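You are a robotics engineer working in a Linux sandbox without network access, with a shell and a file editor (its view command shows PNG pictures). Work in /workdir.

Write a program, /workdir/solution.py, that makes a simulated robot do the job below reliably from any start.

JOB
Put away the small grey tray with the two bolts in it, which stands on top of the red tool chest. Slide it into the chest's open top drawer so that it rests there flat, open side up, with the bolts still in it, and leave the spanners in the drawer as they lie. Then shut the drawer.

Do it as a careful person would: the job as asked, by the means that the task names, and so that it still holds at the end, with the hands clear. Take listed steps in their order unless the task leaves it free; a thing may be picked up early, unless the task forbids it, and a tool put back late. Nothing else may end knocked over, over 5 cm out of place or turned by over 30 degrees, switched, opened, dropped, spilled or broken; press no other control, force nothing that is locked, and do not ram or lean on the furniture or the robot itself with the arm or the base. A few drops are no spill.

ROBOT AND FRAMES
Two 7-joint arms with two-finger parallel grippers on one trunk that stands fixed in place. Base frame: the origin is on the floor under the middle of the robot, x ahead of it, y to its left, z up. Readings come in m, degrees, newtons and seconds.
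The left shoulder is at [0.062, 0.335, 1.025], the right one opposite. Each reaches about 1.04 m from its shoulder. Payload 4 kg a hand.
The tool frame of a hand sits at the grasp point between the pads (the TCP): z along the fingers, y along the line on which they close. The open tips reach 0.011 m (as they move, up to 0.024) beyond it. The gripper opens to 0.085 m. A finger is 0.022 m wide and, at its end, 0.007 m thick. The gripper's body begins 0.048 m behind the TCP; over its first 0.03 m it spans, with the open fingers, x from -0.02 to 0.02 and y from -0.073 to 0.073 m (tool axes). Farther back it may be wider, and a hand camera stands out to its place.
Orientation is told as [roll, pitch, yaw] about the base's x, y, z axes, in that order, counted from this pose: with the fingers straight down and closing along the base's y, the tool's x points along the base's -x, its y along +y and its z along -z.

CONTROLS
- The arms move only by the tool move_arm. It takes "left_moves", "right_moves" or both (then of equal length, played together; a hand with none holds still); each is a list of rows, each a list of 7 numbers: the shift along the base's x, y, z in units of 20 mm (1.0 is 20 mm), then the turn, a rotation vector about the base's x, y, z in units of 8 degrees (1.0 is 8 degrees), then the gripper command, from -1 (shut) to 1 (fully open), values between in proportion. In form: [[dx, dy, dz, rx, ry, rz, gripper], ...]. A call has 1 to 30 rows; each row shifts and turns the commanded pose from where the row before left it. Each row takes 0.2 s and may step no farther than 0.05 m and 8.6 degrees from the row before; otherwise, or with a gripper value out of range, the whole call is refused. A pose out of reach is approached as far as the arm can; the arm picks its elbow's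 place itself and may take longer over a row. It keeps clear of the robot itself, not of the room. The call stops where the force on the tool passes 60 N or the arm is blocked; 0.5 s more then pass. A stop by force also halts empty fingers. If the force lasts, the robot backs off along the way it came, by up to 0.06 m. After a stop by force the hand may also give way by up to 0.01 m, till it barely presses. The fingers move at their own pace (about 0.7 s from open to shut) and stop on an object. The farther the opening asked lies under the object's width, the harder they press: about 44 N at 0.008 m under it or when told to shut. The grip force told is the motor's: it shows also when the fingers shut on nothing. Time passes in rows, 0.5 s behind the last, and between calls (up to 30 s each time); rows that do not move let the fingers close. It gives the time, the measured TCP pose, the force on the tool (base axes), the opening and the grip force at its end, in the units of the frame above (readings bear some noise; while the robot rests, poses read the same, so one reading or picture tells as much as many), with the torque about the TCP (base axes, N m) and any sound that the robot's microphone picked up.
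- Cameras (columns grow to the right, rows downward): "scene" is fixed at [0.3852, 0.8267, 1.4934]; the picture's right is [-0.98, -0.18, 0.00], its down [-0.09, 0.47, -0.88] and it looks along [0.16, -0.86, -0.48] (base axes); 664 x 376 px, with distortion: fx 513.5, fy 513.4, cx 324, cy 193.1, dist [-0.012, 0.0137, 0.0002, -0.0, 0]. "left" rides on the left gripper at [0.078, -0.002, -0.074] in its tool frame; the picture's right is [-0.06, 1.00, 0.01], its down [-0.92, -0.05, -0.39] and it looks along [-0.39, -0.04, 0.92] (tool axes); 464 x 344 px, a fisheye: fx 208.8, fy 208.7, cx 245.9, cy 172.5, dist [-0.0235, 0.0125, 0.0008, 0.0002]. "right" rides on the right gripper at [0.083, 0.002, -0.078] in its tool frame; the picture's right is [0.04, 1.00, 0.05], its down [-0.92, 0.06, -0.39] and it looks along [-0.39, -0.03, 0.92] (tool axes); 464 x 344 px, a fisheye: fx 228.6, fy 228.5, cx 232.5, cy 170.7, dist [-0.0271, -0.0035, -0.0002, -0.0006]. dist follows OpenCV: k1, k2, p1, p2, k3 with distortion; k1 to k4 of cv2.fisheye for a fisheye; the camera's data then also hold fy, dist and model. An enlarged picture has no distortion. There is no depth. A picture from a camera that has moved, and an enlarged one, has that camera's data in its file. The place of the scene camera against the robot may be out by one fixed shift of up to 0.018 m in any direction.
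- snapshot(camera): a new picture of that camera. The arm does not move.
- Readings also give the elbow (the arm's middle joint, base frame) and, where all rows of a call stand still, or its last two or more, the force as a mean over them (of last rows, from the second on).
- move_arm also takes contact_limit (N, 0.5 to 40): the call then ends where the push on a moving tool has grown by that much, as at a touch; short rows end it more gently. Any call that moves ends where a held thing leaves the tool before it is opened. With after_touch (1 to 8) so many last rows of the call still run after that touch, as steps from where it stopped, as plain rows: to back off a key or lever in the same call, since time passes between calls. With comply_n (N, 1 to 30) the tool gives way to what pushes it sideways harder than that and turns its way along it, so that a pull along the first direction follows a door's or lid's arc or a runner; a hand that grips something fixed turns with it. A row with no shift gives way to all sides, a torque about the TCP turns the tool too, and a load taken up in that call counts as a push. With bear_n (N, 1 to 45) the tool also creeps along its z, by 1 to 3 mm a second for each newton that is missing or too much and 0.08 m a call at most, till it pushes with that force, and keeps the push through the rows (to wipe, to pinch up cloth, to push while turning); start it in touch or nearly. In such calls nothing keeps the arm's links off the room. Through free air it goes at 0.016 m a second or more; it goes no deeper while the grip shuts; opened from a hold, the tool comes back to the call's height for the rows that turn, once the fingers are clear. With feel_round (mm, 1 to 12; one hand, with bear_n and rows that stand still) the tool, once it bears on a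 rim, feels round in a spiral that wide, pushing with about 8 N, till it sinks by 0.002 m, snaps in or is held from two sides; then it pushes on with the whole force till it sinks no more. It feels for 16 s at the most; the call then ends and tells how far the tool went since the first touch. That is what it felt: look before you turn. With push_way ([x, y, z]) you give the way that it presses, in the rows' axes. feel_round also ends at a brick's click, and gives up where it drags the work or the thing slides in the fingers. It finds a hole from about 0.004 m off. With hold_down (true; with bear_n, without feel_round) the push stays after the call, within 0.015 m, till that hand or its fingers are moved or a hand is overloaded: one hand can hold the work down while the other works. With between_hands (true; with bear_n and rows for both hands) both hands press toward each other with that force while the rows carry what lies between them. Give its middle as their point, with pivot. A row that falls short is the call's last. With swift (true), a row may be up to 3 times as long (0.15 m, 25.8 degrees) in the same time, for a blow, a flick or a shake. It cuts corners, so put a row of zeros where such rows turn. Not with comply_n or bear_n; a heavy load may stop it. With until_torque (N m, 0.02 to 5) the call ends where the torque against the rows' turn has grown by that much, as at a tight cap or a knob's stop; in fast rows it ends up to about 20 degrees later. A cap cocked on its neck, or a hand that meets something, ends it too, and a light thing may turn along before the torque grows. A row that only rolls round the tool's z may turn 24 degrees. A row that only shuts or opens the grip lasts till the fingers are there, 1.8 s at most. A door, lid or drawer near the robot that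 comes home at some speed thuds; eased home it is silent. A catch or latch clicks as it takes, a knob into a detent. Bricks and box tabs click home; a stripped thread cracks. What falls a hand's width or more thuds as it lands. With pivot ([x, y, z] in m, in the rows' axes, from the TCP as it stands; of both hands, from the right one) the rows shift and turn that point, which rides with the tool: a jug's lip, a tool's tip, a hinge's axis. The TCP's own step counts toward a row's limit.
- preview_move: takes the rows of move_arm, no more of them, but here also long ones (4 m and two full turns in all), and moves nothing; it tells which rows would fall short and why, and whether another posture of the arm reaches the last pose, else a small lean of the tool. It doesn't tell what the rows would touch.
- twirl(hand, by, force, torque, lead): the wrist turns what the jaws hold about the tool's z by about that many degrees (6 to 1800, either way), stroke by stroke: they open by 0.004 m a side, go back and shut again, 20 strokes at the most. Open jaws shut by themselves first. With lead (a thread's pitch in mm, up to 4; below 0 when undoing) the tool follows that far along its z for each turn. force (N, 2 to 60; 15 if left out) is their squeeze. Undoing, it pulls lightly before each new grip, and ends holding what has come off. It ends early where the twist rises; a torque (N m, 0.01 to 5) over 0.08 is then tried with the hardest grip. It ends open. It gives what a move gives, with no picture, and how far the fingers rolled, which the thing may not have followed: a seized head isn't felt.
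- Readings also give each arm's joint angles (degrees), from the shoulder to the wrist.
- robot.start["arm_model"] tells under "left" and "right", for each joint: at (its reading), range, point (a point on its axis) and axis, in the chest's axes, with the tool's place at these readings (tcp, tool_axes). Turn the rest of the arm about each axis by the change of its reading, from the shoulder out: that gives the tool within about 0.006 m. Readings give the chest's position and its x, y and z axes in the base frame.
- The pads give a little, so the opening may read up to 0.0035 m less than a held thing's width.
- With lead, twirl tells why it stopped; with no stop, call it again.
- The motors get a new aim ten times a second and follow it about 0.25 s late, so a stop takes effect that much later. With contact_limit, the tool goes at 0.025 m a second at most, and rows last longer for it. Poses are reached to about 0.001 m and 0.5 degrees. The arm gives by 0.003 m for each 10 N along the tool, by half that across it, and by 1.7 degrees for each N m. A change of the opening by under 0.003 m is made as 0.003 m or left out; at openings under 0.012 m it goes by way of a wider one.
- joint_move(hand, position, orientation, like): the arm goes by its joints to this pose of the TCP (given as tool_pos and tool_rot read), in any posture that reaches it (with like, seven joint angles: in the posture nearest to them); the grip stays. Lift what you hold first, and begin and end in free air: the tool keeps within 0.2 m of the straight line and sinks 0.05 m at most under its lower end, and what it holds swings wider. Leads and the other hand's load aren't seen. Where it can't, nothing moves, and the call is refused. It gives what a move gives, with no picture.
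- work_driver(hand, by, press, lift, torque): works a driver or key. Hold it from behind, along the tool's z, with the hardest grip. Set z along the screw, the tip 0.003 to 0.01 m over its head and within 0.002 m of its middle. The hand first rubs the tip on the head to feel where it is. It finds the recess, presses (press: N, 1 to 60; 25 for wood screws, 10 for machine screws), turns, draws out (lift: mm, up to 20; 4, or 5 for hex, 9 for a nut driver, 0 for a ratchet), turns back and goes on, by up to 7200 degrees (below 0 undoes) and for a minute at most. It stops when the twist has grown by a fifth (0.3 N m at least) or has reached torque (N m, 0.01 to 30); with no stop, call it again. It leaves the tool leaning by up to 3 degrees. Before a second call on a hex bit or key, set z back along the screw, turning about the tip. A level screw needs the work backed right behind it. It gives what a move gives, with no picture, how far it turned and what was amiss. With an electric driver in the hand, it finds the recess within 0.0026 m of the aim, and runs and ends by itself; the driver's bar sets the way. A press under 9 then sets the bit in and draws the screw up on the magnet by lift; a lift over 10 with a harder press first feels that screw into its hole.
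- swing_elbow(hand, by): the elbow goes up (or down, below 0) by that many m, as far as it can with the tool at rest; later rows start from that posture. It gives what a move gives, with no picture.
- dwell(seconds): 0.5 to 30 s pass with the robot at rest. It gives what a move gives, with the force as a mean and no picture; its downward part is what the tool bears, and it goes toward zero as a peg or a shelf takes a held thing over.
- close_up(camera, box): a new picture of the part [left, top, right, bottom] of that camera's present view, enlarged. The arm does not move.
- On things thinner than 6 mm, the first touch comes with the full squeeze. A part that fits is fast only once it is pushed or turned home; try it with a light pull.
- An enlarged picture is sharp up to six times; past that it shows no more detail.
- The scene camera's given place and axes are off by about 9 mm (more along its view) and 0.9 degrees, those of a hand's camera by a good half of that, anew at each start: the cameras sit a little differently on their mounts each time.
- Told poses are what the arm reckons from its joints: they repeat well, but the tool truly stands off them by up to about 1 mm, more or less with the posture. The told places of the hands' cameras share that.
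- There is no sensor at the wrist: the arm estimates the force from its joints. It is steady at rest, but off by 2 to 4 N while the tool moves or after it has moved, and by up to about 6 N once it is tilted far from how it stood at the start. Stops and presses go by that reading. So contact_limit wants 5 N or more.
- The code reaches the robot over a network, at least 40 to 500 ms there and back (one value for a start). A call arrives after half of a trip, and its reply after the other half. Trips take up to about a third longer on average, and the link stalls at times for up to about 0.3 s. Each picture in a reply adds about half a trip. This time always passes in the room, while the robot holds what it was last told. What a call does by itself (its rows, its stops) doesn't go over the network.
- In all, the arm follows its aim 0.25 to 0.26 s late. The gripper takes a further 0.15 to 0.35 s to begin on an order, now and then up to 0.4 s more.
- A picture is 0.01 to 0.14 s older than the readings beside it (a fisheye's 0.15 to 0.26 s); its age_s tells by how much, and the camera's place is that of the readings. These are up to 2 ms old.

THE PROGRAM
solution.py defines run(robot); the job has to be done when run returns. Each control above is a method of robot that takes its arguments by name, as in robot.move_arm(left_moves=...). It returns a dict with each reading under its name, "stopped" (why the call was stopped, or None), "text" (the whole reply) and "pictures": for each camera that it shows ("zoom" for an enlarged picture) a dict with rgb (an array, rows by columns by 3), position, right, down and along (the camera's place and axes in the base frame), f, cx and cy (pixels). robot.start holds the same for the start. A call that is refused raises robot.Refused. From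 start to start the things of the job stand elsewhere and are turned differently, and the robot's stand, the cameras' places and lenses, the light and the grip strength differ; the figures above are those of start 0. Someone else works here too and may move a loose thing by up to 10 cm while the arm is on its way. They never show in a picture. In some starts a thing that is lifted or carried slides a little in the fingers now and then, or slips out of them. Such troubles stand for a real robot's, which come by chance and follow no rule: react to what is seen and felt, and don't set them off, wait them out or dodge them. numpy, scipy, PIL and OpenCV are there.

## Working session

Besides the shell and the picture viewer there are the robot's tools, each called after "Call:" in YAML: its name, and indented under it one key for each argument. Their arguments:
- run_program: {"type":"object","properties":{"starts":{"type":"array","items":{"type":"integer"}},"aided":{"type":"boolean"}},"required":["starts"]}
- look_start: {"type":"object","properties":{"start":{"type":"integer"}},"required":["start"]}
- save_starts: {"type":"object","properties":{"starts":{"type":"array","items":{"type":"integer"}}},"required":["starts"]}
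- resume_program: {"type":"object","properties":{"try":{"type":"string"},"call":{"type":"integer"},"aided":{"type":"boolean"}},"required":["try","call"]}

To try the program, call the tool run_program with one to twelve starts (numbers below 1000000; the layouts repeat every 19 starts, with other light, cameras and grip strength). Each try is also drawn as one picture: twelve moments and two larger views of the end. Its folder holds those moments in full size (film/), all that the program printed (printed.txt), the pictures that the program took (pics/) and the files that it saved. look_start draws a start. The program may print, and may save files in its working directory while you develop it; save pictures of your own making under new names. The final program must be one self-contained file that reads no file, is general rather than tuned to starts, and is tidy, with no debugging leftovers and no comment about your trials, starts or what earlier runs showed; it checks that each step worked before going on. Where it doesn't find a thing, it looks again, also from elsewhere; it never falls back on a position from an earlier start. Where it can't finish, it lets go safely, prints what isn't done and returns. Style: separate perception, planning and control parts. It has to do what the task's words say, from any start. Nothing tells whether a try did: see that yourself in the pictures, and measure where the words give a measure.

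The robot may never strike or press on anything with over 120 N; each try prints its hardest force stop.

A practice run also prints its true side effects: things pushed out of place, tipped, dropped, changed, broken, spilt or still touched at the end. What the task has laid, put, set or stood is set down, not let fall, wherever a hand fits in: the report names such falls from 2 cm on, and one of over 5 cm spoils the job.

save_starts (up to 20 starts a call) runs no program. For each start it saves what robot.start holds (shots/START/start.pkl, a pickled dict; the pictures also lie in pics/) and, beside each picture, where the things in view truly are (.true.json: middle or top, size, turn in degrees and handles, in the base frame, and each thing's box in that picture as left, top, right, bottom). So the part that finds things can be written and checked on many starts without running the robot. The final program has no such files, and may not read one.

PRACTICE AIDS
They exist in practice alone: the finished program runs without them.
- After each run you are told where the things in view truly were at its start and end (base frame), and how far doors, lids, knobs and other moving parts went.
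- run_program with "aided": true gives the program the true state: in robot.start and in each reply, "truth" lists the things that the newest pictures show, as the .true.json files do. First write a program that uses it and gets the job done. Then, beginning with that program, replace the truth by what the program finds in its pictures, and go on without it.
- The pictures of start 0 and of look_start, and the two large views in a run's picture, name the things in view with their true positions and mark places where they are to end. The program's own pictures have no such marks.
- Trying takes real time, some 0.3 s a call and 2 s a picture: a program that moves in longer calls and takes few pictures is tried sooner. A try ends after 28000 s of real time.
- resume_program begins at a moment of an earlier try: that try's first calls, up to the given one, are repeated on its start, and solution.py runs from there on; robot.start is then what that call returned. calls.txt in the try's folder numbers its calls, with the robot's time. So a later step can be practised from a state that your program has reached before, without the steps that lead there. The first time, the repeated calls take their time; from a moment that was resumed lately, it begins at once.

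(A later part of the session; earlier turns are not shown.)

Call:
run_program:
  starts: [140,141,142,143,144,145,146,147,148,149,150,151]

```text
start 140: the program ran to its end; ended at 117 s after 43 calls; force stops 0; side effects: none; picture: runs/014_start140/film.png
truly, at the start (base frame, m): bolt tray middle [0.843, -0.084, 0.976], turned 103.0 degrees; red chest first drawer inside top [0.699, -0.002, 0.81], turned -71.0 degrees; red chest first drawer middle [0.658, -0.016, 0.835], slid to 0.2578 (shut 0.0, open 0.328); combination spanner middle [0.56, -0.051, 0.813], turned -72.0 degrees; combination spanner middle [0.591, -0.04, 0.813], turned -71.0 degrees; combination spanner middle [0.627, -0.028, 0.813], turned -72.0 degrees
truly, at the end (base frame, m): bolt tray middle [0.997, -0.13, 0.825], turned 19.0 degrees; red chest first drawer middle [0.902, 0.067, 0.835], slid to -0.0 (shut 0.0, open 0.328); combination spanner middle [0.804, 0.033, 0.813], turned -72.0 degrees; combination spanner middle [0.835, 0.044, 0.813], turned -71.0 degrees; combination spanner middle [0.871, 0.056, 0.813], turned -72.0 degrees; combination spanner middle [0.918, 0.072, 0.814], turned -71.0 degrees; screwdriver middle [0.764, 0.016, 0.622], turned -69.0 degrees; ratchet middle [0.871, 0.25, 0.978], turned -81.0 degrees; red chest second drawer middle [0.902, 0.067, 0.735], slid to 0.0 (shut 0.0, open 0.328); combination spanner middle [0.961, 0.087, 0.814], turned -72.0 degrees; screwdriver middle [0.808, 0.032, 0.622], turned -72.0 degrees; hex bolt middle [0.991, -0.113, 0.822], turned 121.0 degrees
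truly, parts that move: red chest first drawer slides from 0 (shut) to 328 (open) mm: 257.8 at the start, -0 to 257.8 on the way, -0 at the end; red chest second drawer slides from 0 (shut) to 328 (open) mm: 0 at the start, 0 to 0 on the way, 0 at the end; red chest third drawer slides from 0 (shut) to 328 (open) mm: 54 at the start, 54 to 54 on the way, 54 at the end; red chest fourth drawer slides from 0 (shut) to 328 (open) mm: 0 at the start, 0 to 0 on the way, 0 at the end
The tray rests in the drawer with both bolts, and the drawer is shut.

start 141: the program ran to its end; ended at 120 s after 44 calls; force stops 0; side effects: none; picture: runs/014_start141/film.png
truly, at the start (base frame, m): bolt tray middle [0.752, 0.112, 0.967], turned -38.0 degrees; red chest first drawer inside top [0.624, -0.007, 0.801], turned -68.0 degrees; red chest first drawer middle [0.583, -0.023, 0.826], slid to 0.3213 (shut 0.0, open 0.328); hex bolt middle [0.741, 0.098, 0.964], turned 63.0 degrees; hex bolt middle [0.763, 0.126, 0.964], turned 63.0 degrees; combination spanner middle [0.518, -0.049, 0.804], turned -68.0 degrees; combination spanner middle [0.553, -0.035, 0.804], turned -69.0 degrees; combination spanner middle [0.487, -0.061, 0.803], turned -69.0 degrees
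truly, at the end (base frame, m): bolt tray middle [0.813, 0.304, 0.816], turned 21.0 degrees; red chest first drawer middle [0.882, 0.096, 0.826], slid to -0.0 (shut 0.0, open 0.328); combination spanner middle [0.851, 0.084, 0.804], turned -69.0 degrees; combination spanner middle [0.897, 0.102, 0.804], turned -68.0 degrees; ratchet middle [0.826, 0.264, 0.968], turned -79.0 degrees; red chest second drawer middle [0.882, 0.096, 0.726], slid to 0.0 (shut 0.0, open 0.328); hex bolt middle [0.819, 0.287, 0.813], turned 123.0 degrees; combination spanner middle [0.94, 0.119, 0.805], turned -69.0 degrees
truly, parts that move: red chest first drawer slides from 0 (shut) to 328 (open) mm: 321.3 at the start, -0 to 321.3 on the way, -0 at the end; red chest second drawer slides from 0 (shut) to 328 (open) mm: 0 at the start, 0 to 0 on the way, 0 at the end
The tray rests in the drawer with both bolts, and the drawer is shut.

start 142: the program ran to its end; ended at 113 s after 44 calls; force stops 0; side effects: none; picture: runs/014_start142/film.png
truly, at the start (base frame, m): bolt tray middle [0.752, -0.103, 0.966], turned 14.0 degrees; red chest first drawer inside top [0.548, -0.032, 0.801], turned -73.0 degrees; red chest first drawer middle [0.507, -0.045, 0.826], slid to 0.318 (shut 0.0, open 0.328); ratchet middle [0.732, 0.269, 0.968], turned -40.0 degrees; combination spanner middle [0.522, -0.04, 0.805], turned -72.0 degrees; combination spanner middle [0.475, -0.055, 0.804], turned -73.0 degrees; combination spanner middle [0.566, -0.027, 0.805], turned -74.0 degrees; combination spanner middle [0.439, -0.066, 0.804], turned -73.0 degrees; combination spanner middle [0.407, -0.076, 0.804], turned -73.0 degrees; combination spanner middle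 [0.626, -0.008, 0.805], turned -71.0 degrees
truly, at the end (base frame, m): bolt tray middle [0.903, -0.149, 0.815], turned 14.0 degrees; red chest first drawer middle [0.81, 0.05, 0.826], slid to -0.0 (shut 0.0, open 0.328); combination spanner middle [0.711, 0.019, 0.804], turned -73.0 degrees; combination spanner middle [0.743, 0.029, 0.804], turned -73.0 degrees; ratchet middle [0.677, 0.007, 0.717], turned -72.0 degrees; combination spanner middle [0.779, 0.04, 0.804], turned -73.0 degrees; extension bar middle [0.725, 0.025, 0.71], turned -74.0 degrees; ratchet middle [0.732, 0.269, 0.968], turned -40.0 degrees; red chest second drawer middle [0.766, 0.036, 0.726], slid to 0.0461 (shut 0.0, open 0.328); combination spanner middle [0.826, 0.054, 0.805], turned -72.0 degrees; combination spanner middle [0.87, 0.068, 0.805], turned -74.0 degrees
truly, parts that move: red chest first drawer slides from 0 (shut) to 328 (open) mm: 318 at the start, -0 to 318 on the way, -0 at the end; red chest second drawer slides from 0 (shut) to 328 (open) mm: 46.1 at the start, 46.1 to 46.1 on the way, 46.1 at the end
The tray rests in the drawer with both bolts, and the drawer is shut.

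start 143: the program ran to its end; ended at 117 s after 43 calls; force stops 0; side effects: none; picture: runs/014_start143/film.png
truly, at the start (base frame, m): bolt tray middle [0.776, -0.028, 0.978], turned 172.0 degrees; red chest first drawer inside top [0.632, 0.083, 0.812], turned -65.0 degrees; red chest first drawer middle [0.593, 0.064, 0.837], slid to 0.2331 (shut 0.0, open 0.328); combination spanner middle [0.498, 0.021, 0.815], turned -66.0 degrees; combination spanner middle [0.528, 0.034, 0.815], turned -65.0 degrees; combination spanner middle [0.563, 0.05, 0.815], turned -66.0 degrees; ratchet middle [0.719, 0.259, 0.98], turned -85.0 degrees
truly, at the end (base frame, m): bolt tray middle [0.879, -0.026, 0.827], turned 177.0 degrees; red chest first drawer middle [0.804, 0.162, 0.837], slid to -0.0 (shut 0.0, open 0.328); ratchet middle [0.678, 0.102, 0.729], turned -65.0 degrees; ratchet middle [0.719, 0.259, 0.98], turned -85.0 degrees; combination spanner middle [0.775, 0.148, 0.815], turned -66.0 degrees; extension bar middle [0.723, 0.126, 0.722], turned -67.0 degrees; red chest second drawer middle [0.763, 0.142, 0.737], slid to 0.0461 (shut 0.0, open 0.328); combination spanner middle [0.82, 0.168, 0.816], turned -65.0 degrees; hex bolt middle [0.88, -0.007, 0.824], turned -81.0 degrees; hex bolt middle [0.878, -0.044, 0.824], turned -81.0 degrees
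truly, parts that move: red chest first drawer slides from 0 (shut) to 328 (open) mm: 233.1 at the start, -0 to 233.1 on the way, -0 at the end; red chest second drawer slides from 0 (shut) to 328 (open) mm: 46.1 at the start, 46.1 to 46.1 on the way, 46.1 at the end
The tray rests in the drawer with both bolts, and the drawer is shut.

start 144: the program ran to its end; ended at 117 s after 43 calls; force stops 0; side effects: none; picture: runs/014_start144/film.png
truly, at the start (base frame, m): bolt tray middle [0.824, 0.057, 0.98], turned 48.0 degrees; red chest first drawer inside top [0.662, 0.12, 0.814], turned -64.0 degrees; red chest first drawer middle [0.623, 0.101, 0.839], slid to 0.2683 (shut 0.0, open 0.328); combination spanner middle [0.53, 0.054, 0.816], turned -64.0 degrees; ratchet middle [0.737, 0.323, 0.981], turned -62.0 degrees; combination spanner middle [0.56, 0.069, 0.817], turned -63.0 degrees; combination spanner middle [0.594, 0.086, 0.817], turned -64.0 degrees; combination spanner middle [0.638, 0.108, 0.817], turned -63.0 degrees; combination spanner middle [0.679, 0.128, 0.818], turned -65.0 degrees
truly, at the end (base frame, m): bolt tray middle [0.986, 0.034, 0.829], turned 24.0 degrees; red chest first drawer middle [0.863, 0.22, 0.839], slid to -0.0 (shut 0.0, open 0.328); ratchet middle [0.737, 0.323, 0.981], turned -62.0 degrees; combination spanner middle [0.834, 0.205, 0.817], turned -64.0 degrees; combination spanner middle [0.878, 0.227, 0.817], turned -63.0 degrees; red chest second drawer middle [0.863, 0.22, 0.739], slid to 0.0 (shut 0.0, open 0.328); combination spanner middle [0.919, 0.248, 0.818], turned -65.0 degrees; hex bolt middle [0.979, 0.051, 0.826], turned 126.0 degrees
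truly, parts that move: red chest first drawer slides from 0 (shut) to 328 (open) mm: 268.3 at the start, -0 to 268.3 on the way, -0 at the end; red chest second drawer slides from 0 (shut) to 328 (open) mm: 0 at the start, 0 to 0 on the way, 0 at the end
The tray rests in the drawer with both bolts, and the drawer is shut.

start 145: the program ran to its end; ended at 118 s after 45 calls; force stops 0; side effects: none; picture: runs/014_start145/film.png
truly, at the start (base frame, m): bolt tray middle [0.757, -0.035, 0.972], turned -42.0 degrees; red chest first drawer inside top [0.545, 0.008, 0.807], turned -70.0 degrees; red chest first drawer middle [0.504, -0.007, 0.831], slid to 0.3176 (shut 0.0, open 0.328); combination spanner middle [0.406, -0.043, 0.809], turned -71.0 degrees; combination spanner middle [0.438, -0.032, 0.809], turned -70.0 degrees; combination spanner middle [0.473, -0.019, 0.809], turned -70.0 degrees; hex bolt middle [0.746, -0.049, 0.969], turned 60.0 degrees; combination spanner middle [0.52, -0.002, 0.81], turned -69.0 degrees; combination spanner middle [0.562, 0.014, 0.81], turned -71.0 degrees; hex bolt middle [0.769, -0.023, 0.969], turned 60.0 degrees; ratchet middle [0.696, 0.276, 0.974], turned -78.0 degrees
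truly, at the end (base frame, m): bolt tray middle [0.883, -0.101, 0.821], turned -161.0 degrees; red chest first drawer middle [0.802, 0.102, 0.831], slid to 0.0 (shut 0.0, open 0.328); combination spanner middle [0.704, 0.066, 0.809], turned -71.0 degrees; combination spanner middle [0.736, 0.078, 0.809], turned -70.0 degrees; combination spanner middle [0.771, 0.09, 0.809], turned -70.0 degrees; ratchet middle [0.696, 0.276, 0.974], turned -78.0 degrees; combination spanner middle [0.818, 0.107, 0.81], turned -69.0 degrees; screwdriver middle [0.672, 0.051, 0.618], turned -68.0 degrees; red chest second drawer middle [0.802, 0.102, 0.731], slid to 0.0 (shut 0.0, open 0.328); hex bolt middle [0.877, -0.084, 0.818], turned -59.0 degrees; combination spanner middle [0.861, 0.123, 0.81], turned -71.0 degrees
truly, parts that move: red chest first drawer slides from 0 (shut) to 328 (open) mm: 317.6 at the start, -0 to 317.6 on the way, 0 at the end; red chest second drawer slides from 0 (shut) to 328 (open) mm: 0 at the start, 0 to 0 on the way, 0 at the end
The tray rests in the drawer with both bolts, and the drawer is shut.

start 146: the program ran to its end; ended at 117 s after 45 calls; force stops 0; side effects: none; picture: runs/014_start146/film.png
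truly, at the start (base frame, m): bolt tray middle [0.797, -0.076, 0.982], turned 9.0 degrees; red chest first drawer inside top [0.666, 0.021, 0.817], turned -70.0 degrees; red chest first drawer middle [0.625, 0.006, 0.841], slid to 0.2341 (shut 0.0, open 0.328); combination spanner middle [0.527, -0.029, 0.819], turned -71.0 degrees; combination spanner middle [0.558, -0.018, 0.819], turned -70.0 degrees; combination spanner middle [0.594, -0.006, 0.82], turned -71.0 degrees
truly, at the end (base frame, m): bolt tray middle [0.896, -0.109, 0.831], turned -9.0 degrees; red chest first drawer middle [0.845, 0.085, 0.841], slid to -0.0 (shut 0.0, open 0.328); combination spanner middle [0.747, 0.049, 0.819], turned -71.0 degrees; combination spanner middle [0.779, 0.061, 0.819], turned -70.0 degrees; ratchet middle [0.699, 0.031, 0.733], turned -70.0 degrees; ratchet middle [0.745, 0.228, 0.984], turned -47.0 degrees; combination spanner middle [0.814, 0.073, 0.82], turned -71.0 degrees; extension bar middle [0.747, 0.051, 0.726], turned -72.0 degrees; red chest second drawer middle [0.787, 0.064, 0.741], slid to 0.0613 (shut 0.0, open 0.328); combination spanner middle [0.861, 0.09, 0.82], turned -70.0 degrees; hex bolt middle [0.9, -0.092, 0.829], turned 92.0 degrees; hex bolt middle [0.894, -0.127, 0.829], turned 92.0 degrees; combination spanner middle [0.904, 0.105, 0.82], turned -71.0 degrees
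truly, parts that move: red chest first drawer slides from 0 (shut) to 328 (open) mm: 234.1 at the start, -0 to 234.1 on the way, -0 at the end; red chest second drawer slides from 0 (shut) to 328 (open) mm: 61.3 at the start, 61.3 to 61.3 on the way, 61.3 at the end
The tray rests in the drawer with both bolts, and the drawer is shut.

start 147: the program ran to its end; ended at 110 s after 44 calls; force stops 0; side effects: none; picture: runs/014_start147/film.png
truly, at the start (base frame, m): bolt tray middle [0.855, -0.154, 0.972], turned -51.0 degrees; red chest first drawer inside top [0.707, -0.028, 0.807], turned -75.0 degrees; red chest first drawer middle [0.665, -0.039, 0.831], slid to 0.2278 (shut 0.0, open 0.328); combination spanner middle [0.596, -0.058, 0.809], turned -75.0 degrees
truly, at the end (base frame, m): bolt tray middle [0.92, -0.178, 0.821], turned -99.0 degrees; red chest first drawer middle [0.885, 0.02, 0.831], slid to -0.0 (shut 0.0, open 0.328); combination spanner middle [0.784, -0.007, 0.809], turned -76.0 degrees; combination spanner middle [0.817, 0.002, 0.809], turned -75.0 degrees; combination spanner middle [0.853, 0.011, 0.81], turned -75.0 degrees; ratchet middle [0.809, 0.186, 0.974], turned -67.0 degrees; combination spanner middle [0.901, 0.024, 0.81], turned -75.0 degrees; hex bolt middle [0.902, -0.175, 0.819], turned 3.0 degrees; red chest second drawer middle [0.885, 0.02, 0.731], slid to 0.0 (shut 0.0, open 0.328); hex bolt middle [0.939, -0.181, 0.819], turned 3.0 degrees; combination spanner middle [0.945, 0.036, 0.81], turned -76.0 degrees
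truly, parts that move: red chest first drawer slides from 0 (shut) to 328 (open) mm: 227.8 at the start, -0 to 227.8 on the way, -0 at the end; red chest second drawer slides from 0 (shut) to 328 (open) mm: 0 at the start, 0 to 0 on the way, 0 at the end; red chest third drawer slides from 0 (shut) to 328 (open) mm: 0 at the start, 0 to 0 on the way, 0 at the end; red chest fourth drawer slides from 0 (shut) to 328 (open) mm: 0 at the start, 0 to 0 on the way, 0 at the end
The tray rests in the drawer with both bolts, and the drawer is shut.

start 148: the program ran to its end; ended at 115 s after 43 calls; force stops 0; side effects: none; picture: runs/014_start148/film.png
truly, at the start (base frame, m): bolt tray middle [0.76, -0.041, 0.978], turned 136.0 degrees; red chest first drawer inside top [0.64, 0.017, 0.813], turned -70.0 degrees; red chest first drawer middle [0.599, 0.002, 0.838], slid to 0.25 (shut 0.0, open 0.328); ratchet middle [0.746, 0.245, 0.98], turned -62.0 degrees; combination spanner middle [0.494, -0.035, 0.815], turned -65.0 degrees; combination spanner middle [0.532, -0.022, 0.815], turned -70.0 degrees; combination spanner middle [0.568, -0.01, 0.816], turned -71.0 degrees; combination spanner middle [0.609, 0.014, 0.816], turned -72.0 degrees; combination spanner middle [0.657, 0.022, 0.816], turned -71.0 degrees
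truly, at the end (base frame, m): bolt tray middle [0.901, -0.106, 0.827], turned 177.0 degrees; red chest first drawer middle [0.834, 0.086, 0.838], slid to -0.0 (shut 0.0, open 0.328); combination spanner middle [0.803, 0.074, 0.816], turned -71.0 degrees; ratchet middle [0.746, 0.245, 0.98], turned -62.0 degrees; combination spanner middle [0.845, 0.098, 0.816], turned -72.0 degrees; red chest second drawer middle [0.834, 0.086, 0.738], slid to 0.0 (shut 0.0, open 0.328); hex bolt middle [0.902, -0.088, 0.825], turned -81.0 degrees; hex bolt middle [0.9, -0.123, 0.825], turned -82.0 degrees
truly, parts that move: red chest first drawer slides from 0 (shut) to 328 (open) mm: 250 at the start, -0 to 250 on the way, -0 at the end; red chest second drawer slides from 0 (shut) to 328 (open) mm: 0 at the start, 0 to 0 on the way, 0 at the end
The tray rests in the drawer with both bolts, and the drawer is shut.

start 149: the program ran to its end; ended at 120 s after 43 calls; force stops 0; side effects: none; picture: runs/014_start149/film.png
truly, at the start (base frame, m): bolt tray middle [0.795, 0.021, 0.966], turned 139.0 degrees; red chest first drawer inside top [0.634, 0.055, 0.801], turned -71.0 degrees; red chest first drawer middle [0.593, 0.041, 0.826], slid to 0.2923 (shut 0.0, open 0.328); combination spanner middle [0.494, 0.007, 0.803], turned -72.0 degrees; combination spanner middle [0.526, 0.018, 0.803], turned -71.0 degrees; combination spanner middle [0.562, 0.03, 0.804], turned -72.0 degrees
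truly, at the end (base frame, m): bolt tray middle [0.904, -0.077, 0.815], turned 19.0 degrees; red chest first drawer middle [0.869, 0.136, 0.826], slid to -0.0 (shut 0.0, open 0.328); combination spanner middle [0.771, 0.102, 0.803], turned -72.0 degrees; combination spanner middle [0.802, 0.113, 0.803], turned -71.0 degrees; combination spanner middle [0.838, 0.125, 0.804], turned -72.0 degrees; hex bolt middle [0.899, -0.06, 0.813], turned 121.0 degrees; combination spanner middle [0.885, 0.141, 0.804], turned -71.0 degrees; hex bolt middle [0.912, -0.096, 0.813], turned 122.0 degrees; ratchet middle [0.844, 0.314, 0.968], turned -54.0 degrees; red chest second drawer middle [0.869, 0.136, 0.726], slid to 0.0 (shut 0.0, open 0.328); combination spanner middle [0.928, 0.156, 0.804], turned -72.0 degrees
truly, parts that move: red chest first drawer slides from 0 (shut) to 328 (open) mm: 292.3 at the start, -0 to 292.3 on the way, -0 at the end; red chest second drawer slides from 0 (shut) to 328 (open) mm: 0 at the start, 0 to 0 on the way, 0 at the end
The tray rests in the drawer with both bolts, and the drawer is shut.

start 150: the program ran to its end; ended at 124 s after 43 calls; force stops 0; side effects: none; picture: runs/014_start150/film.png
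truly, at the start (base frame, m): bolt tray middle [0.829, -0.132, 0.976], turned 176.0 degrees; red chest first drawer inside top [0.65, -0.016, 0.81], turned -71.0 degrees; red chest first drawer middle [0.609, -0.03, 0.835], slid to 0.2746 (shut 0.0, open 0.328); combination spanner middle [0.511, -0.065, 0.813], turned -71.0 degrees; combination spanner middle [0.542, -0.054, 0.813], turned -70.0 degrees; combination spanner middle [0.578, -0.042, 0.813], turned -71.0 degrees; combination spanner middle [0.625, -0.025, 0.814], turned -70.0 degrees; ratchet middle [0.754, 0.197, 0.977], turned -88.0 degrees
truly, at the end (base frame, m): bolt tray middle [0.961, -0.132, 0.825], turned -172.0 degrees; red chest first drawer middle [0.868, 0.061, 0.835], slid to -0.0 (shut 0.0, open 0.328); combination spanner middle [0.77, 0.026, 0.813], turned -71.0 degrees; combination spanner middle [0.801, 0.037, 0.813], turned -70.0 degrees; ratchet middle [0.754, 0.197, 0.977], turned -88.0 degrees; combination spanner middle [0.837, 0.049, 0.813], turned -71.0 degrees; combination spanner middle [0.884, 0.066, 0.814], turned -70.0 degrees; red chest second drawer middle [0.868, 0.061, 0.735], slid to 0.0 (shut 0.0, open 0.328); combination spanner middle [0.927, 0.081, 0.814], turned -72.0 degrees
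truly, parts that move: red chest first drawer slides from 0 (shut) to 328 (open) mm: 274.6 at the start, -0 to 274.6 on the way, -0 at the end; red chest second drawer slides from 0 (shut) to 328 (open) mm: 0 at the start, 0 to 0 on the way, 0 at the end
The tray rests in the drawer with both bolts, and the drawer is shut.

start 151: the program ran to its end; ended at 114 s after 43 calls; force stops 0; side effects: none; picture: runs/014_start151/film.png
truly, at the start (base frame, m): bolt tray middle [0.783, -0.018, 0.972], turned 118.0 degrees; red chest first drawer inside top [0.627, 0.047, 0.806], turned -66.0 degrees; red chest first drawer middle [0.587, 0.029, 0.831], slid to 0.2714 (shut 0.0, open 0.328); combination spanner middle [0.491, -0.012, 0.809], turned -67.0 degrees; combination spanner middle [0.522, 0.001, 0.809], turned -66.0 degrees; combination spanner middle [0.556, 0.016, 0.809], turned -67.0 degrees; combination spanner middle [0.602, 0.036, 0.81], turned -66.0 degrees
truly, at the end (base frame, m): bolt tray middle [0.946, -0.054, 0.821], turned 23.0 degrees; red chest first drawer middle [0.835, 0.138, 0.831], slid to -0.0 (shut 0.0, open 0.328); combination spanner middle [0.74, 0.096, 0.809], turned -67.0 degrees; combination spanner middle [0.771, 0.109, 0.809], turned -66.0 degrees; ratchet middle [0.725, 0.256, 0.973], turned -83.0 degrees; combination spanner middle [0.805, 0.124, 0.809], turned -67.0 degrees; combination spanner middle [0.851, 0.144, 0.81], turned -66.0 degrees; screwdriver middle [0.71, 0.079, 0.618], turned -65.0 degrees; red chest second drawer middle [0.835, 0.138, 0.731], slid to 0.0 (shut 0.0, open 0.328); combination spanner middle [0.893, 0.162, 0.81], turned -67.0 degrees; hex bolt middle [0.94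, -0.038, 0.818], turned 124.0 degrees
truly, parts that move: red chest first drawer slides from 0 (shut) to 328 (open) mm: 271.4 at the start, -0 to 271.4 on the way, -0 at the end; red chest second drawer slides from 0 (shut) to 328 (open) mm: 0 at the start, 0 to 0 on the way, 0 at the end
The tray rests in the drawer with both bolts, and the drawer is shut.
```

```bash
cd /workdir && for d in runs/014_*; do echo "$d: $(cat $d/printed.txt | tr '\n' ' ')"; done; ls runs/014_start140
```

```text
runs/014_start140: The tray rests in the drawer with both bolts, and the drawer is shut. 
runs/014_start141: The tray rests in the drawer with both bolts, and the drawer is shut. 
runs/014_start142: The tray rests in the drawer with both bolts, and the drawer is shut. 
runs/014_start143: The tray rests in the drawer with both bolts, and the drawer is shut. 
runs/014_start144: The tray rests in the drawer with both bolts, and the drawer is shut. 
runs/014_start145: The tray rests in the drawer with both bolts, and the drawer is shut. 
runs/014_start146: The tray rests in the drawer with both bolts, and the drawer is shut. 
runs/014_start147: The tray rests in the drawer with both bolts, and the drawer is shut. 
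runs/014_start148: The tray rests in the drawer with both bolts, and the drawer is shut. 
runs/014_start149: The tray rests in the drawer with both bolts, and the drawer is shut. 
runs/014_start150: The tray rests in the drawer with both bolts, and the drawer is shut. 
runs/014_start151: The tray rests in the drawer with both bolts, and the drawer is shut. 
calls.txt
film
film.png
pics
printed.txt
solution.py
```

Call:
run_program:
  starts: [152,153,154,155,156,157,158,5321,70006,123457,654329,999010]

```text
start 152: the program ran to its end; ended at 118 s after 43 calls; force stops 0; side effects: none; picture: runs/015_start152/film.png
truly, at the start (base frame, m): bolt tray middle [0.811, 0.015, 0.975], turned 87.0 degrees; red chest first drawer inside top [0.625, 0.073, 0.81], turned -65.0 degrees; red chest first drawer middle [0.586, 0.054, 0.834], slid to 0.29 (shut 0.0, open 0.328); ratchet middle [0.728, 0.284, 0.977], turned -52.0 degrees; combination spanner middle [0.522, 0.024, 0.812], turned -65.0 degrees; combination spanner middle [0.491, 0.01, 0.812], turned -65.0 degrees; combination spanner middle [0.556, 0.04, 0.812], turned -65.0 degrees; combination spanner middle [0.601, 0.061, 0.813], turned -64.0 degrees; combination spanner middle [0.642, 0.08, 0.813], turned -66.0 degrees; combination spanner middle [0.699, 0.107, 0.813], turned -63.0 degrees
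truly, at the end (base frame, m): bolt tray middle [0.905, -0.031, 0.824], turned 27.0 degrees; red chest first drawer middle [0.848, 0.178, 0.834], slid to -0.0 (shut 0.0, open 0.328); ratchet middle [0.728, 0.284, 0.977], turned -52.0 degrees; combination spanner middle [0.818, 0.163, 0.812], turned -65.0 degrees; hex bolt middle [0.897, -0.015, 0.821], turned 130.0 degrees; combination spanner middle [0.863, 0.184, 0.813], turned -64.0 degrees; hex bolt middle [0.915, -0.047, 0.821], turned 130.0 degrees; red chest second drawer middle [0.848, 0.178, 0.734], slid to 0.0 (shut 0.0, open 0.328)
truly, parts that move: red chest first drawer slides from 0 (shut) to 328 (open) mm: 290 at the start, -0 to 290 on the way, -0 at the end; red chest second drawer slides from 0 (shut) to 328 (open) mm: 0 at the start, 0 to 0 on the way, 0 at the end
The tray rests in the drawer with both bolts, and the drawer is shut.

start 153: the program ran to its end; ended at 105 s after 43 calls; force stops 0; side effects: none; picture: runs/015_start153/film.png
truly, at the start (base frame, m): bolt tray middle [0.516, 0.621, 0.981], turned -89.0 degrees; red chest first drawer inside top [0.513, 0.538, 0.815], turned -26.0 degrees; red chest first drawer middle [0.494, 0.499, 0.84], slid to 0.2283 (shut 0.0, open 0.328); ratchet middle [0.45, 0.796, 0.982], turned 4.0 degrees; hex bolt middle [0.497, 0.62, 0.978], turned 12.0 degrees; hex bolt middle [0.534, 0.621, 0.978], turned 12.0 degrees
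truly, at the end (base frame, m): bolt tray middle [0.769, 0.585, 0.83], turned -126.0 degrees; red chest first drawer middle [0.595, 0.703, 0.84], slid to -0.0 (shut 0.0, open 0.328); ratchet middle [0.537, 0.583, 0.731], turned -26.0 degrees; combination spanner middle [0.581, 0.674, 0.818], turned -27.0 degrees; red chest second drawer middle [0.578, 0.668, 0.74], slid to 0.0395 (shut 0.0, open 0.328); combination spanner middle [0.603, 0.718, 0.819], turned -26.0 degrees; ratchet middle [0.45, 0.796, 0.982], turned 4.0 degrees; extension bar middle [0.576, 0.667, 0.725], turned -27.0 degrees; screwdriver middle [0.531, 0.566, 0.627], turned -25.0 degrees; hex bolt middle [0.754, 0.596, 0.827], turned -24.0 degrees; hex bolt middle [0.784, 0.574, 0.827], turned -24.0 degrees; screwdriver middle [0.552, 0.609, 0.626], turned -27.0 degrees
truly, parts that move: red chest first drawer slides from 0 (shut) to 328 (open) mm: 228.3 at the start, -0 to 228.3 on the way, -0 at the end; red chest second drawer slides from 0 (shut) to 328 (open) mm: 39.5 at the start, 39.5 to 39.5 on the way, 39.5 at the end
The tray rests in the drawer with both bolts, and the drawer is shut.

start 154: the program ran to its end; ended at 114 s after 43 calls; force stops 0; side effects: none; picture: runs/015_start154/film.png
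truly, at the start (base frame, m): bolt tray middle [0.753, -0.081, 0.965], turned -55.0 degrees; red chest first drawer inside top [0.622, 0.023, 0.799], turned -73.0 degrees; red chest first drawer middle [0.581, 0.01, 0.824], slid to 0.25 (shut 0.0, open 0.328); combination spanner middle [0.479, -0.022, 0.802], turned -73.0 degrees; combination spanner middle [0.511, -0.002, 0.802], turned -72.0 degrees; combination spanner middle [0.548, 0.004, 0.802], turned -73.0 degrees
truly, at the end (base frame, m): bolt tray middle [0.845, -0.117, 0.814], turned -92.0 degrees; red chest first drawer middle [0.819, 0.085, 0.824], slid to -0.0 (shut 0.0, open 0.328); combination spanner middle [0.717, 0.053, 0.802], turned -73.0 degrees; combination spanner middle [0.75, 0.073, 0.802], turned -72.0 degrees; ratchet middle [0.681, 0.04, 0.715], turned -72.0 degrees; combination spanner middle [0.787, 0.079, 0.802], turned -73.0 degrees; extension bar middle [0.729, 0.058, 0.708], turned -74.0 degrees; hex bolt middle [0.825, -0.117, 0.811], turned 10.0 degrees; red chest second drawer middle [0.77, 0.069, 0.724], slid to 0.0512 (shut 0.0, open 0.328); combination spanner middle [0.835, 0.089, 0.803], turned -72.0 degrees; hex bolt middle [0.863, -0.118, 0.811], turned 10.0 degrees; ratchet middle [0.775, 0.295, 0.966], turned -70.0 degrees; combination spanner middle [0.879, 0.103, 0.803], turned -74.0 degrees
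truly, parts that move: red chest first drawer slides from 0 (shut) to 328 (open) mm: 250 at the start, -0 to 250 on the way, -0 at the end; red chest second drawer slides from 0 (shut) to 328 (open) mm: 51.2 at the start, 51.2 to 51.2 on the way, 51.2 at the end
The tray rests in the drawer with both bolts, and the drawer is shut.

start 155: the program ran to its end; ended at 131 s after 44 calls; force stops 0; side effects: none; picture: runs/015_start155/film.png
truly, at the start (base frame, m): bolt tray middle [0.826, -0.07, 0.969], turned -74.0 degrees; red chest first drawer inside top [0.601, 0.027, 0.804], turned -70.0 degrees; red chest first drawer middle [0.56, 0.013, 0.829], slid to 0.3238 (shut 0.0, open 0.328); combination spanner middle [0.462, -0.022, 0.807], turned -71.0 degrees; combination spanner middle [0.493, -0.011, 0.807], turned -70.0 degrees; combination spanner middle [0.529, 0.001, 0.807], turned -71.0 degrees; combination spanner middle [0.576, 0.018, 0.808], turned -70.0 degrees
truly, at the end (base frame, m): bolt tray middle [0.91, -0.088, 0.818], turned -159.0 degrees; red chest first drawer middle [0.865, 0.121, 0.829], slid to -0.0 (shut 0.0, open 0.328); combination spanner middle [0.768, 0.086, 0.807], turned -71.0 degrees; ratchet middle [0.747, 0.253, 0.972], turned -54.0 degrees; ratchet middle [0.716, 0.067, 0.721], turned -70.0 degrees; combination spanner middle [0.799, 0.097, 0.807], turned -70.0 degrees; combination spanner middle [0.835, 0.11, 0.807], turned -71.0 degrees; extension bar middle [0.764, 0.087, 0.714], turned -72.0 degrees; red chest second drawer middle [0.804, 0.1, 0.729], slid to 0.0647 (shut 0.0, open 0.328); combination spanner middle [0.881, 0.127, 0.808], turned -70.0 degrees; hex bolt middle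 [0.903, -0.07, 0.816], turned -57.0 degrees; hex bolt middle [0.918, -0.106, 0.816], turned -56.0 degrees; combination spanner middle [0.924, 0.142, 0.808], turned -71.0 degrees
truly, parts that move: red chest first drawer slides from 0 (shut) to 328 (open) mm: 323.8 at the start, -0 to 323.8 on the way, -0 at the end; red chest second drawer slides from 0 (shut) to 328 (open) mm: 64.7 at the start, 64.7 to 64.7 on the way, 64.7 at the end
The tray rests in the drawer with both bolts, and the drawer is shut.

start 156: the program ran to its end; ended at 114 s after 43 calls; force stops 0; side effects: none; picture: runs/015_start156/film.png
truly, at the start (base frame, m): bolt tray middle [0.845, 0.015, 0.974], turned -6.0 degrees; red chest first drawer inside top [0.699, 0.098, 0.809], turned -67.0 degrees; red chest first drawer middle [0.659, 0.081, 0.834], slid to 0.25 (shut 0.0, open 0.328); combination spanner middle [0.559, 0.031, 0.811], turned -73.0 degrees; combination spanner middle [0.594, 0.053, 0.811], turned -67.0 degrees
truly, at the end (base frame, m): bolt tray middle [0.969, -0.008, 0.823], turned -7.0 degrees; red chest first drawer middle [0.889, 0.179, 0.834], slid to -0.0 (shut 0.0, open 0.328); combination spanner middle [0.859, 0.165, 0.812], turned -68.0 degrees; ratchet middle [0.791, 0.332, 0.976], turned -59.0 degrees; combination spanner middle [0.904, 0.185, 0.812], turned -67.0 degrees; red chest second drawer middle [0.889, 0.179, 0.734], slid to 0.0 (shut 0.0, open 0.328); hex bolt middle [0.971, 0.01, 0.821], turned 95.0 degrees; hex bolt middle [0.967, -0.026, 0.821], turned 95.0 degrees; combination spanner middle [0.951, 0.197, 0.812], turned -69.0 degrees
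truly, parts that move: red chest first drawer slides from 0 (shut) to 328 (open) mm: 250 at the start, -0 to 250 on the way, -0 at the end; red chest second drawer slides from 0 (shut) to 328 (open) mm: 0 at the start, 0 to 0 on the way, 0 at the end
The tray rests in the drawer with both bolts, and the drawer is shut.

start 157: the program ran to its end; ended at 123 s after 43 calls; force stops 0; side effects: none; picture: runs/015_start157/film.png
truly, at the start (base frame, m): bolt tray middle [0.808, 0.005, 0.976], turned -75.0 degrees; red chest first drawer inside top [0.626, 0.09, 0.81], turned -68.0 degrees; red chest first drawer middle [0.586, 0.074, 0.835], slid to 0.2797 (shut 0.0, open 0.328); combination spanner middle [0.489, 0.035, 0.813], turned -69.0 degrees; combination spanner middle [0.52, 0.047, 0.813], turned -68.0 degrees; combination spanner middle [0.555, 0.061, 0.813], turned -69.0 degrees; combination spanner middle [0.601, 0.08, 0.814], turned -68.0 degrees; combination spanner middle [0.643, 0.097, 0.814], turned -69.0 degrees; ratchet middle [0.789, 0.294, 0.978], turned -101.0 degrees; combination spanner middle [0.701, 0.12, 0.814], turned -66.0 degrees; hex bolt middle [0.79, 0.0, 0.973], turned 27.0 degrees
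truly, at the end (base frame, m): bolt tray middle [0.947, -0.017, 0.825], turned -159.0 degrees; red chest first drawer middle [0.845, 0.178, 0.835], slid to -0.0 (shut 0.0, open 0.328); combination spanner middle [0.748, 0.139, 0.813], turned -69.0 degrees; combination spanner middle [0.779, 0.152, 0.813], turned -68.0 degrees; combination spanner middle [0.814, 0.166, 0.813], turned -69.0 degrees; ratchet middle [0.789, 0.294, 0.978], turned -101.0 degrees; combination spanner middle [0.86, 0.184, 0.814], turned -68.0 degrees; screwdriver middle [0.717, 0.123, 0.622], turned -66.0 degrees; red chest second drawer middle [0.845, 0.178, 0.735], slid to 0.0 (shut 0.0, open 0.328); rag tub middle [0.934, 0.174, 1.046], turned -62.0 degrees; combination spanner middle [0.903, 0.201, 0.814], turned -69.0 degrees
truly, parts that move: red chest first drawer slides from 0 (shut) to 328 (open) mm: 279.7 at the start, -0 to 279.7 on the way, -0 at the end; red chest second drawer slides from 0 (shut) to 328 (open) mm: 0 at the start, 0 to 0 on the way, 0 at the end
The tray rests in the drawer with both bolts, and the drawer is shut.

start 158: the program ran to its end; ended at 118 s after 43 calls; force stops 0; side effects: none; picture: runs/015_start158/film.png
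truly, at the start (base frame, m): bolt tray middle [0.84, 0.002, 0.972], turned 160.0 degrees; red chest first drawer inside top [0.667, 0.072, 0.806], turned -66.0 degrees; red chest first drawer middle [0.627, 0.054, 0.831], slid to 0.2808 (shut 0.0, open 0.328); combination spanner middle [0.532, 0.012, 0.809], turned -67.0 degrees; combination spanner middle [0.562, 0.025, 0.809], turned -66.0 degrees; combination spanner middle [0.597, 0.041, 0.809], turned -67.0 degrees
truly, at the end (base frame, m): bolt tray middle [0.996, -0.014, 0.821], turned -170.0 degrees; red chest first drawer middle [0.884, 0.169, 0.831], slid to -0.0 (shut 0.0, open 0.328); ratchet middle [0.72, 0.315, 0.974], turned -50.0 degrees; ratchet middle [0.768, 0.116, 0.723], turned -66.0 degrees; combination spanner middle [0.854, 0.155, 0.809], turned -67.0 degrees; extension bar middle [0.814, 0.139, 0.716], turned -68.0 degrees; red chest second drawer middle [0.853, 0.155, 0.731], slid to 0.0332 (shut 0.0, open 0.328); combination spanner middle [0.899, 0.175, 0.81], turned -66.0 degrees; combination spanner middle [0.941, 0.193, 0.81], turned -67.0 degrees
truly, parts that move: red chest first drawer slides from 0 (shut) to 328 (open) mm: 280.8 at the start, -0 to 280.8 on the way, -0 at the end; red chest second drawer slides from 0 (shut) to 328 (open) mm: 33.2 at the start, 33.2 to 33.2 on the way, 33.2 at the end
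The tray rests in the drawer with both bolts, and the drawer is shut.

start 5321: the program ran to its end; ended at 121 s after 43 calls; force stops 0; side effects: none; picture: runs/015_start5321/film.png
truly, at the start (base frame, m): bolt tray middle [0.516, 0.621, 0.981], turned -89.0 degrees; red chest first drawer inside top [0.513, 0.538, 0.815], turned -26.0 degrees; red chest first drawer middle [0.494, 0.499, 0.84], slid to 0.2283 (shut 0.0, open 0.328); ratchet middle [0.45, 0.796, 0.982], turned 4.0 degrees; hex bolt middle [0.497, 0.62, 0.978], turned 12.0 degrees; hex bolt middle [0.534, 0.621, 0.978], turned 12.0 degrees
truly, at the end (base frame, m): bolt tray middle [0.781, 0.585, 0.83], turned -119.0 degrees; red chest first drawer middle [0.595, 0.703, 0.84], slid to -0.0 (shut 0.0, open 0.328); ratchet middle [0.537, 0.583, 0.731], turned -26.0 degrees; combination spanner middle [0.581, 0.674, 0.818], turned -27.0 degrees; extension bar middle [0.557, 0.63, 0.724], turned -28.0 degrees; red chest second drawer middle [0.578, 0.668, 0.74], slid to 0.0395 (shut 0.0, open 0.328); combination spanner middle [0.603, 0.718, 0.819], turned -26.0 degrees; ratchet middle [0.45, 0.796, 0.982], turned 4.0 degrees; extension bar middle [0.576, 0.667, 0.725], turned -27.0 degrees; screwdriver middle [0.531, 0.566, 0.627], turned -25.0 degrees; hex bolt middle [0.765, 0.593, 0.827], turned -17.0 degrees; hex bolt middle [0.797, 0.576, 0.827], turned -18.0 degrees; screwdriver middle [0.552, 0.609, 0.626], turned -27.0 degrees
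truly, parts that move: red chest first drawer slides from 0 (shut) to 328 (open) mm: 228.3 at the start, -0 to 228.3 on the way, -0 at the end; red chest second drawer slides from 0 (shut) to 328 (open) mm: 39.5 at the start, 39.5 to 39.5 on the way, 39.5 at the end
The tray rests in the drawer with both bolts, and the drawer is shut.

start 70006: the program ran to its end; ended at 111 s after 43 calls; force stops 0; side effects: none; picture: runs/015_start70006/film.png
truly, at the start (base frame, m): bolt tray middle [0.776, -0.028, 0.978], turned 172.0 degrees; red chest first drawer inside top [0.632, 0.082, 0.812], turned -65.0 degrees; red chest first drawer middle [0.593, 0.064, 0.837], slid to 0.2331 (shut 0.0, open 0.328); combination spanner middle [0.498, 0.02, 0.815], turned -66.0 degrees; combination spanner middle [0.528, 0.034, 0.815], turned -65.0 degrees
truly, at the end (base frame, m): bolt tray middle [0.865, -0.03, 0.827], turned 177.0 degrees; red chest first drawer middle [0.804, 0.162, 0.837], slid to -0.0 (shut 0.0, open 0.328); ratchet middle [0.678, 0.102, 0.729], turned -65.0 degrees; ratchet middle [0.719, 0.259, 0.98], turned -85.0 degrees; combination spanner middle [0.775, 0.148, 0.815], turned -66.0 degrees; extension bar middle [0.723, 0.126, 0.722], turned -67.0 degrees; red chest second drawer middle [0.763, 0.142, 0.737], slid to 0.0461 (shut 0.0, open 0.328); combination spanner middle [0.82, 0.168, 0.816], turned -65.0 degrees; hex bolt middle [0.866, -0.011, 0.824], turned -81.0 degrees; hex bolt middle [0.864, -0.048, 0.824], turned -81.0 degrees
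truly, parts that move: red chest first drawer slides from 0 (shut) to 328 (open) mm: 233.1 at the start, -0 to 233.1 on the way, -0 at the end; red chest second drawer slides from 0 (shut) to 328 (open) mm: 46.1 at the start, 46.1 to 46.1 on the way, 46.1 at the end
The tray rests in the drawer with both bolts, and the drawer is shut.

start 123457: the program ran to its end; ended at 117 s after 44 calls; force stops 0; side effects: none; picture: runs/015_start123457/film.png
truly, at the start (base frame, m): bolt tray middle [0.855, -0.154, 0.972], turned -51.0 degrees; red chest first drawer inside top [0.707, -0.028, 0.807], turned -75.0 degrees; red chest first drawer middle [0.665, -0.039, 0.831], slid to 0.2278 (shut 0.0, open 0.328); combination spanner middle [0.564, -0.066, 0.809], turned -76.0 degrees; combination spanner middle [0.596, -0.058, 0.809], turned -75.0 degrees; combination spanner middle [0.633, -0.048, 0.81], turned -76.0 degrees
truly, at the end (base frame, m): bolt tray middle [0.926, -0.18, 0.821], turned -93.0 degrees; red chest first drawer middle [0.885, 0.02, 0.831], slid to -0.0 (shut 0.0, open 0.328); combination spanner middle [0.784, -0.007, 0.809], turned -76.0 degrees; combination spanner middle [0.816, 0.001, 0.809], turned -75.0 degrees; combination spanner middle [0.853, 0.011, 0.81], turned -76.0 degrees; ratchet middle [0.809, 0.186, 0.974], turned -67.0 degrees; combination spanner middle [0.901, 0.024, 0.81], turned -75.0 degrees; hex bolt middle [0.907, -0.179, 0.819], turned 9.0 degrees; red chest second drawer middle [0.885, 0.02, 0.731], slid to 0.0 (shut 0.0, open 0.328); hex bolt middle [0.944, -0.18, 0.819], turned 9.0 degrees; combination spanner middle [0.945, 0.036, 0.81], turned -76.0 degrees
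truly, parts that move: red chest first drawer slides from 0 (shut) to 328 (open) mm: 227.8 at the start, -0 to 227.8 on the way, -0 at the end; red chest second drawer slides from 0 (shut) to 328 (open) mm: 0 at the start, 0 to 0 on the way, 0 at the end
The tray rests in the drawer with both bolts, and the drawer is shut.

start 654329: the program ran to its end; ended at 118 s after 44 calls; force stops 0; side effects: none; picture: runs/015_start654329/film.png
truly, at the start (base frame, m): bolt tray middle [0.843, -0.084, 0.976], turned 103.0 degrees; red chest first drawer inside top [0.699, -0.002, 0.81], turned -71.0 degrees; red chest first drawer middle [0.658, -0.016, 0.835], slid to 0.2578 (shut 0.0, open 0.328); combination spanner middle [0.56, -0.051, 0.813], turned -72.0 degrees; combination spanner middle [0.591, -0.04, 0.813], turned -71.0 degrees; combination spanner middle [0.627, -0.028, 0.813], turned -72.0 degrees
truly, at the end (base frame, m): bolt tray middle [0.997, -0.132, 0.825], turned 19.0 degrees; red chest first drawer middle [0.902, 0.067, 0.835], slid to -0.0 (shut 0.0, open 0.328); combination spanner middle [0.804, 0.033, 0.813], turned -72.0 degrees; combination spanner middle [0.835, 0.044, 0.813], turned -71.0 degrees; combination spanner middle [0.871, 0.056, 0.813], turned -72.0 degrees; combination spanner middle [0.918, 0.072, 0.814], turned -71.0 degrees; screwdriver middle [0.764, 0.016, 0.622], turned -69.0 degrees; ratchet middle [0.871, 0.25, 0.978], turned -81.0 degrees; red chest second drawer middle [0.902, 0.067, 0.735], slid to 0.0 (shut 0.0, open 0.328); combination spanner middle [0.961, 0.087, 0.814], turned -72.0 degrees; hex bolt middle [0.992, -0.115, 0.822], turned 121.0 degrees
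truly, parts that move: red chest first drawer slides from 0 (shut) to 328 (open) mm: 257.8 at the start, -0 to 257.8 on the way, -0 at the end; red chest second drawer slides from 0 (shut) to 328 (open) mm: 0 at the start, 0 to 0 on the way, 0 at the end
The tray rests in the drawer with both bolts, and the drawer is shut.

start 999010: the program ran to its end; ended at 126 s after 44 calls; force stops 0; side effects: none; picture: runs/015_start999010/film.png
truly, at the start (base frame, m): bolt tray middle [0.752, -0.103, 0.966], turned 14.0 degrees; red chest first drawer inside top [0.548, -0.032, 0.801], turned -73.0 degrees; red chest first drawer middle [0.507, -0.045, 0.826], slid to 0.318 (shut 0.0, open 0.328); combination spanner middle [0.407, -0.076, 0.804], turned -73.0 degrees; combination spanner middle [0.439, -0.066, 0.804], turned -73.0 degrees; combination spanner middle [0.475, -0.055, 0.804], turned -73.0 degrees; hex bolt middle [0.757, -0.121, 0.964], turned 116.0 degrees; hex bolt middle [0.748, -0.086, 0.964], turned 116.0 degrees; combination spanner middle [0.522, -0.04, 0.805], turned -72.0 degrees; combination spanner middle [0.566, -0.027, 0.805], turned -74.0 degrees; combination spanner middle [0.626, -0.008, 0.805], turned -71.0 degrees; ratchet middle [0.732, 0.27, 0.968], turned -40.0 degrees
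truly, at the end (base frame, m): bolt tray middle [0.878, -0.151, 0.815], turned 14.0 degrees; red chest first drawer middle [0.81, 0.05, 0.826], slid to -0.0 (shut 0.0, open 0.328); combination spanner middle [0.711, 0.019, 0.804], turned -73.0 degrees; combination spanner middle [0.743, 0.029, 0.804], turned -73.0 degrees; ratchet middle [0.677, 0.007, 0.717], turned -72.0 degrees; combination spanner middle [0.779, 0.04, 0.804], turned -73.0 degrees; extension bar middle [0.725, 0.025, 0.71], turned -74.0 degrees; ratchet middle [0.732, 0.27, 0.968], turned -40.0 degrees; red chest second drawer middle [0.766, 0.036, 0.726], slid to 0.0461 (shut 0.0, open 0.328); combination spanner middle [0.826, 0.054, 0.805], turned -72.0 degrees; combination spanner middle [0.87, 0.068, 0.805], turned -74.0 degrees; hex bolt middle [0.874, -0.133, 0.813], turned 116.0 degrees
truly, parts that move: red chest first drawer slides from 0 (shut) to 328 (open) mm: 318 at the start, -0 to 318 on the way, -0 at the end; red chest second drawer slides from 0 (shut) to 328 (open) mm: 46.1 at the start, 46.1 to 46.1 on the way, 46.1 at the end
The tray rests in the drawer with both bolts, and the drawer is shut.
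```

```bash
cd /workdir && cp solution.py dev/good_014.py; ls runs/014_start140/pics | tr '\n' ' '; grep -il 'thud\|left the tool' runs/01[45]_*/calls.txt; head -5 runs/014_start140/calls.txt | cut -c1-200; python - <<'EOF'
import glob,cv2,numpy as np
ims=[]
for d in sorted(glob.glob('/workdir/runs/01[45]_*'),key=lambda d:int(d.split('start')[1])):
    z=sorted(glob.glob(d+'/pics/*zoom*.png')+glob.glob(d+'/pics/*zoom*.jpg'))
    im=cv2.resize(cv2.imread(z[-1]),(250,220),interpolation=cv2.INTER_AREA)
    im=(255*(im/255.)**.7).astype(np.uint8)
    cv2.putText(im,d.split('start')[1]+' (%d)'%len(z),(4,18),0,.6,(0,255,255),2);ims.append(im)
cv2.imwrite('/workdir/dev/final_zooms.png',np.vstack([np.hstack(ims[i:i+6]) for i in range(0,24,6)]))
EOF
```

```text
000_left.json 000_left.png 000_right.json 000_right.png 000_scene.json 000_scene.png 006_left.json 006_left.png 007_right.json 007_right.png 016_left.json 016_left.png 017_right.json 017_right.png 024_right.json 024_right.png 029_right.json 029_right.png 033_right.json 033_right.png 036_right.json 036_right.png 041_right.json 041_right.png 045_right.json 045_right.png 046_zoom.json 046_zoom.png 059_right.json 059_right.png 1 8.9 s joint_move
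2 20.3 s joint_move
3 22.4 s move_arm
4 22.5 s snapshot
5 22.8 s snapshot
```

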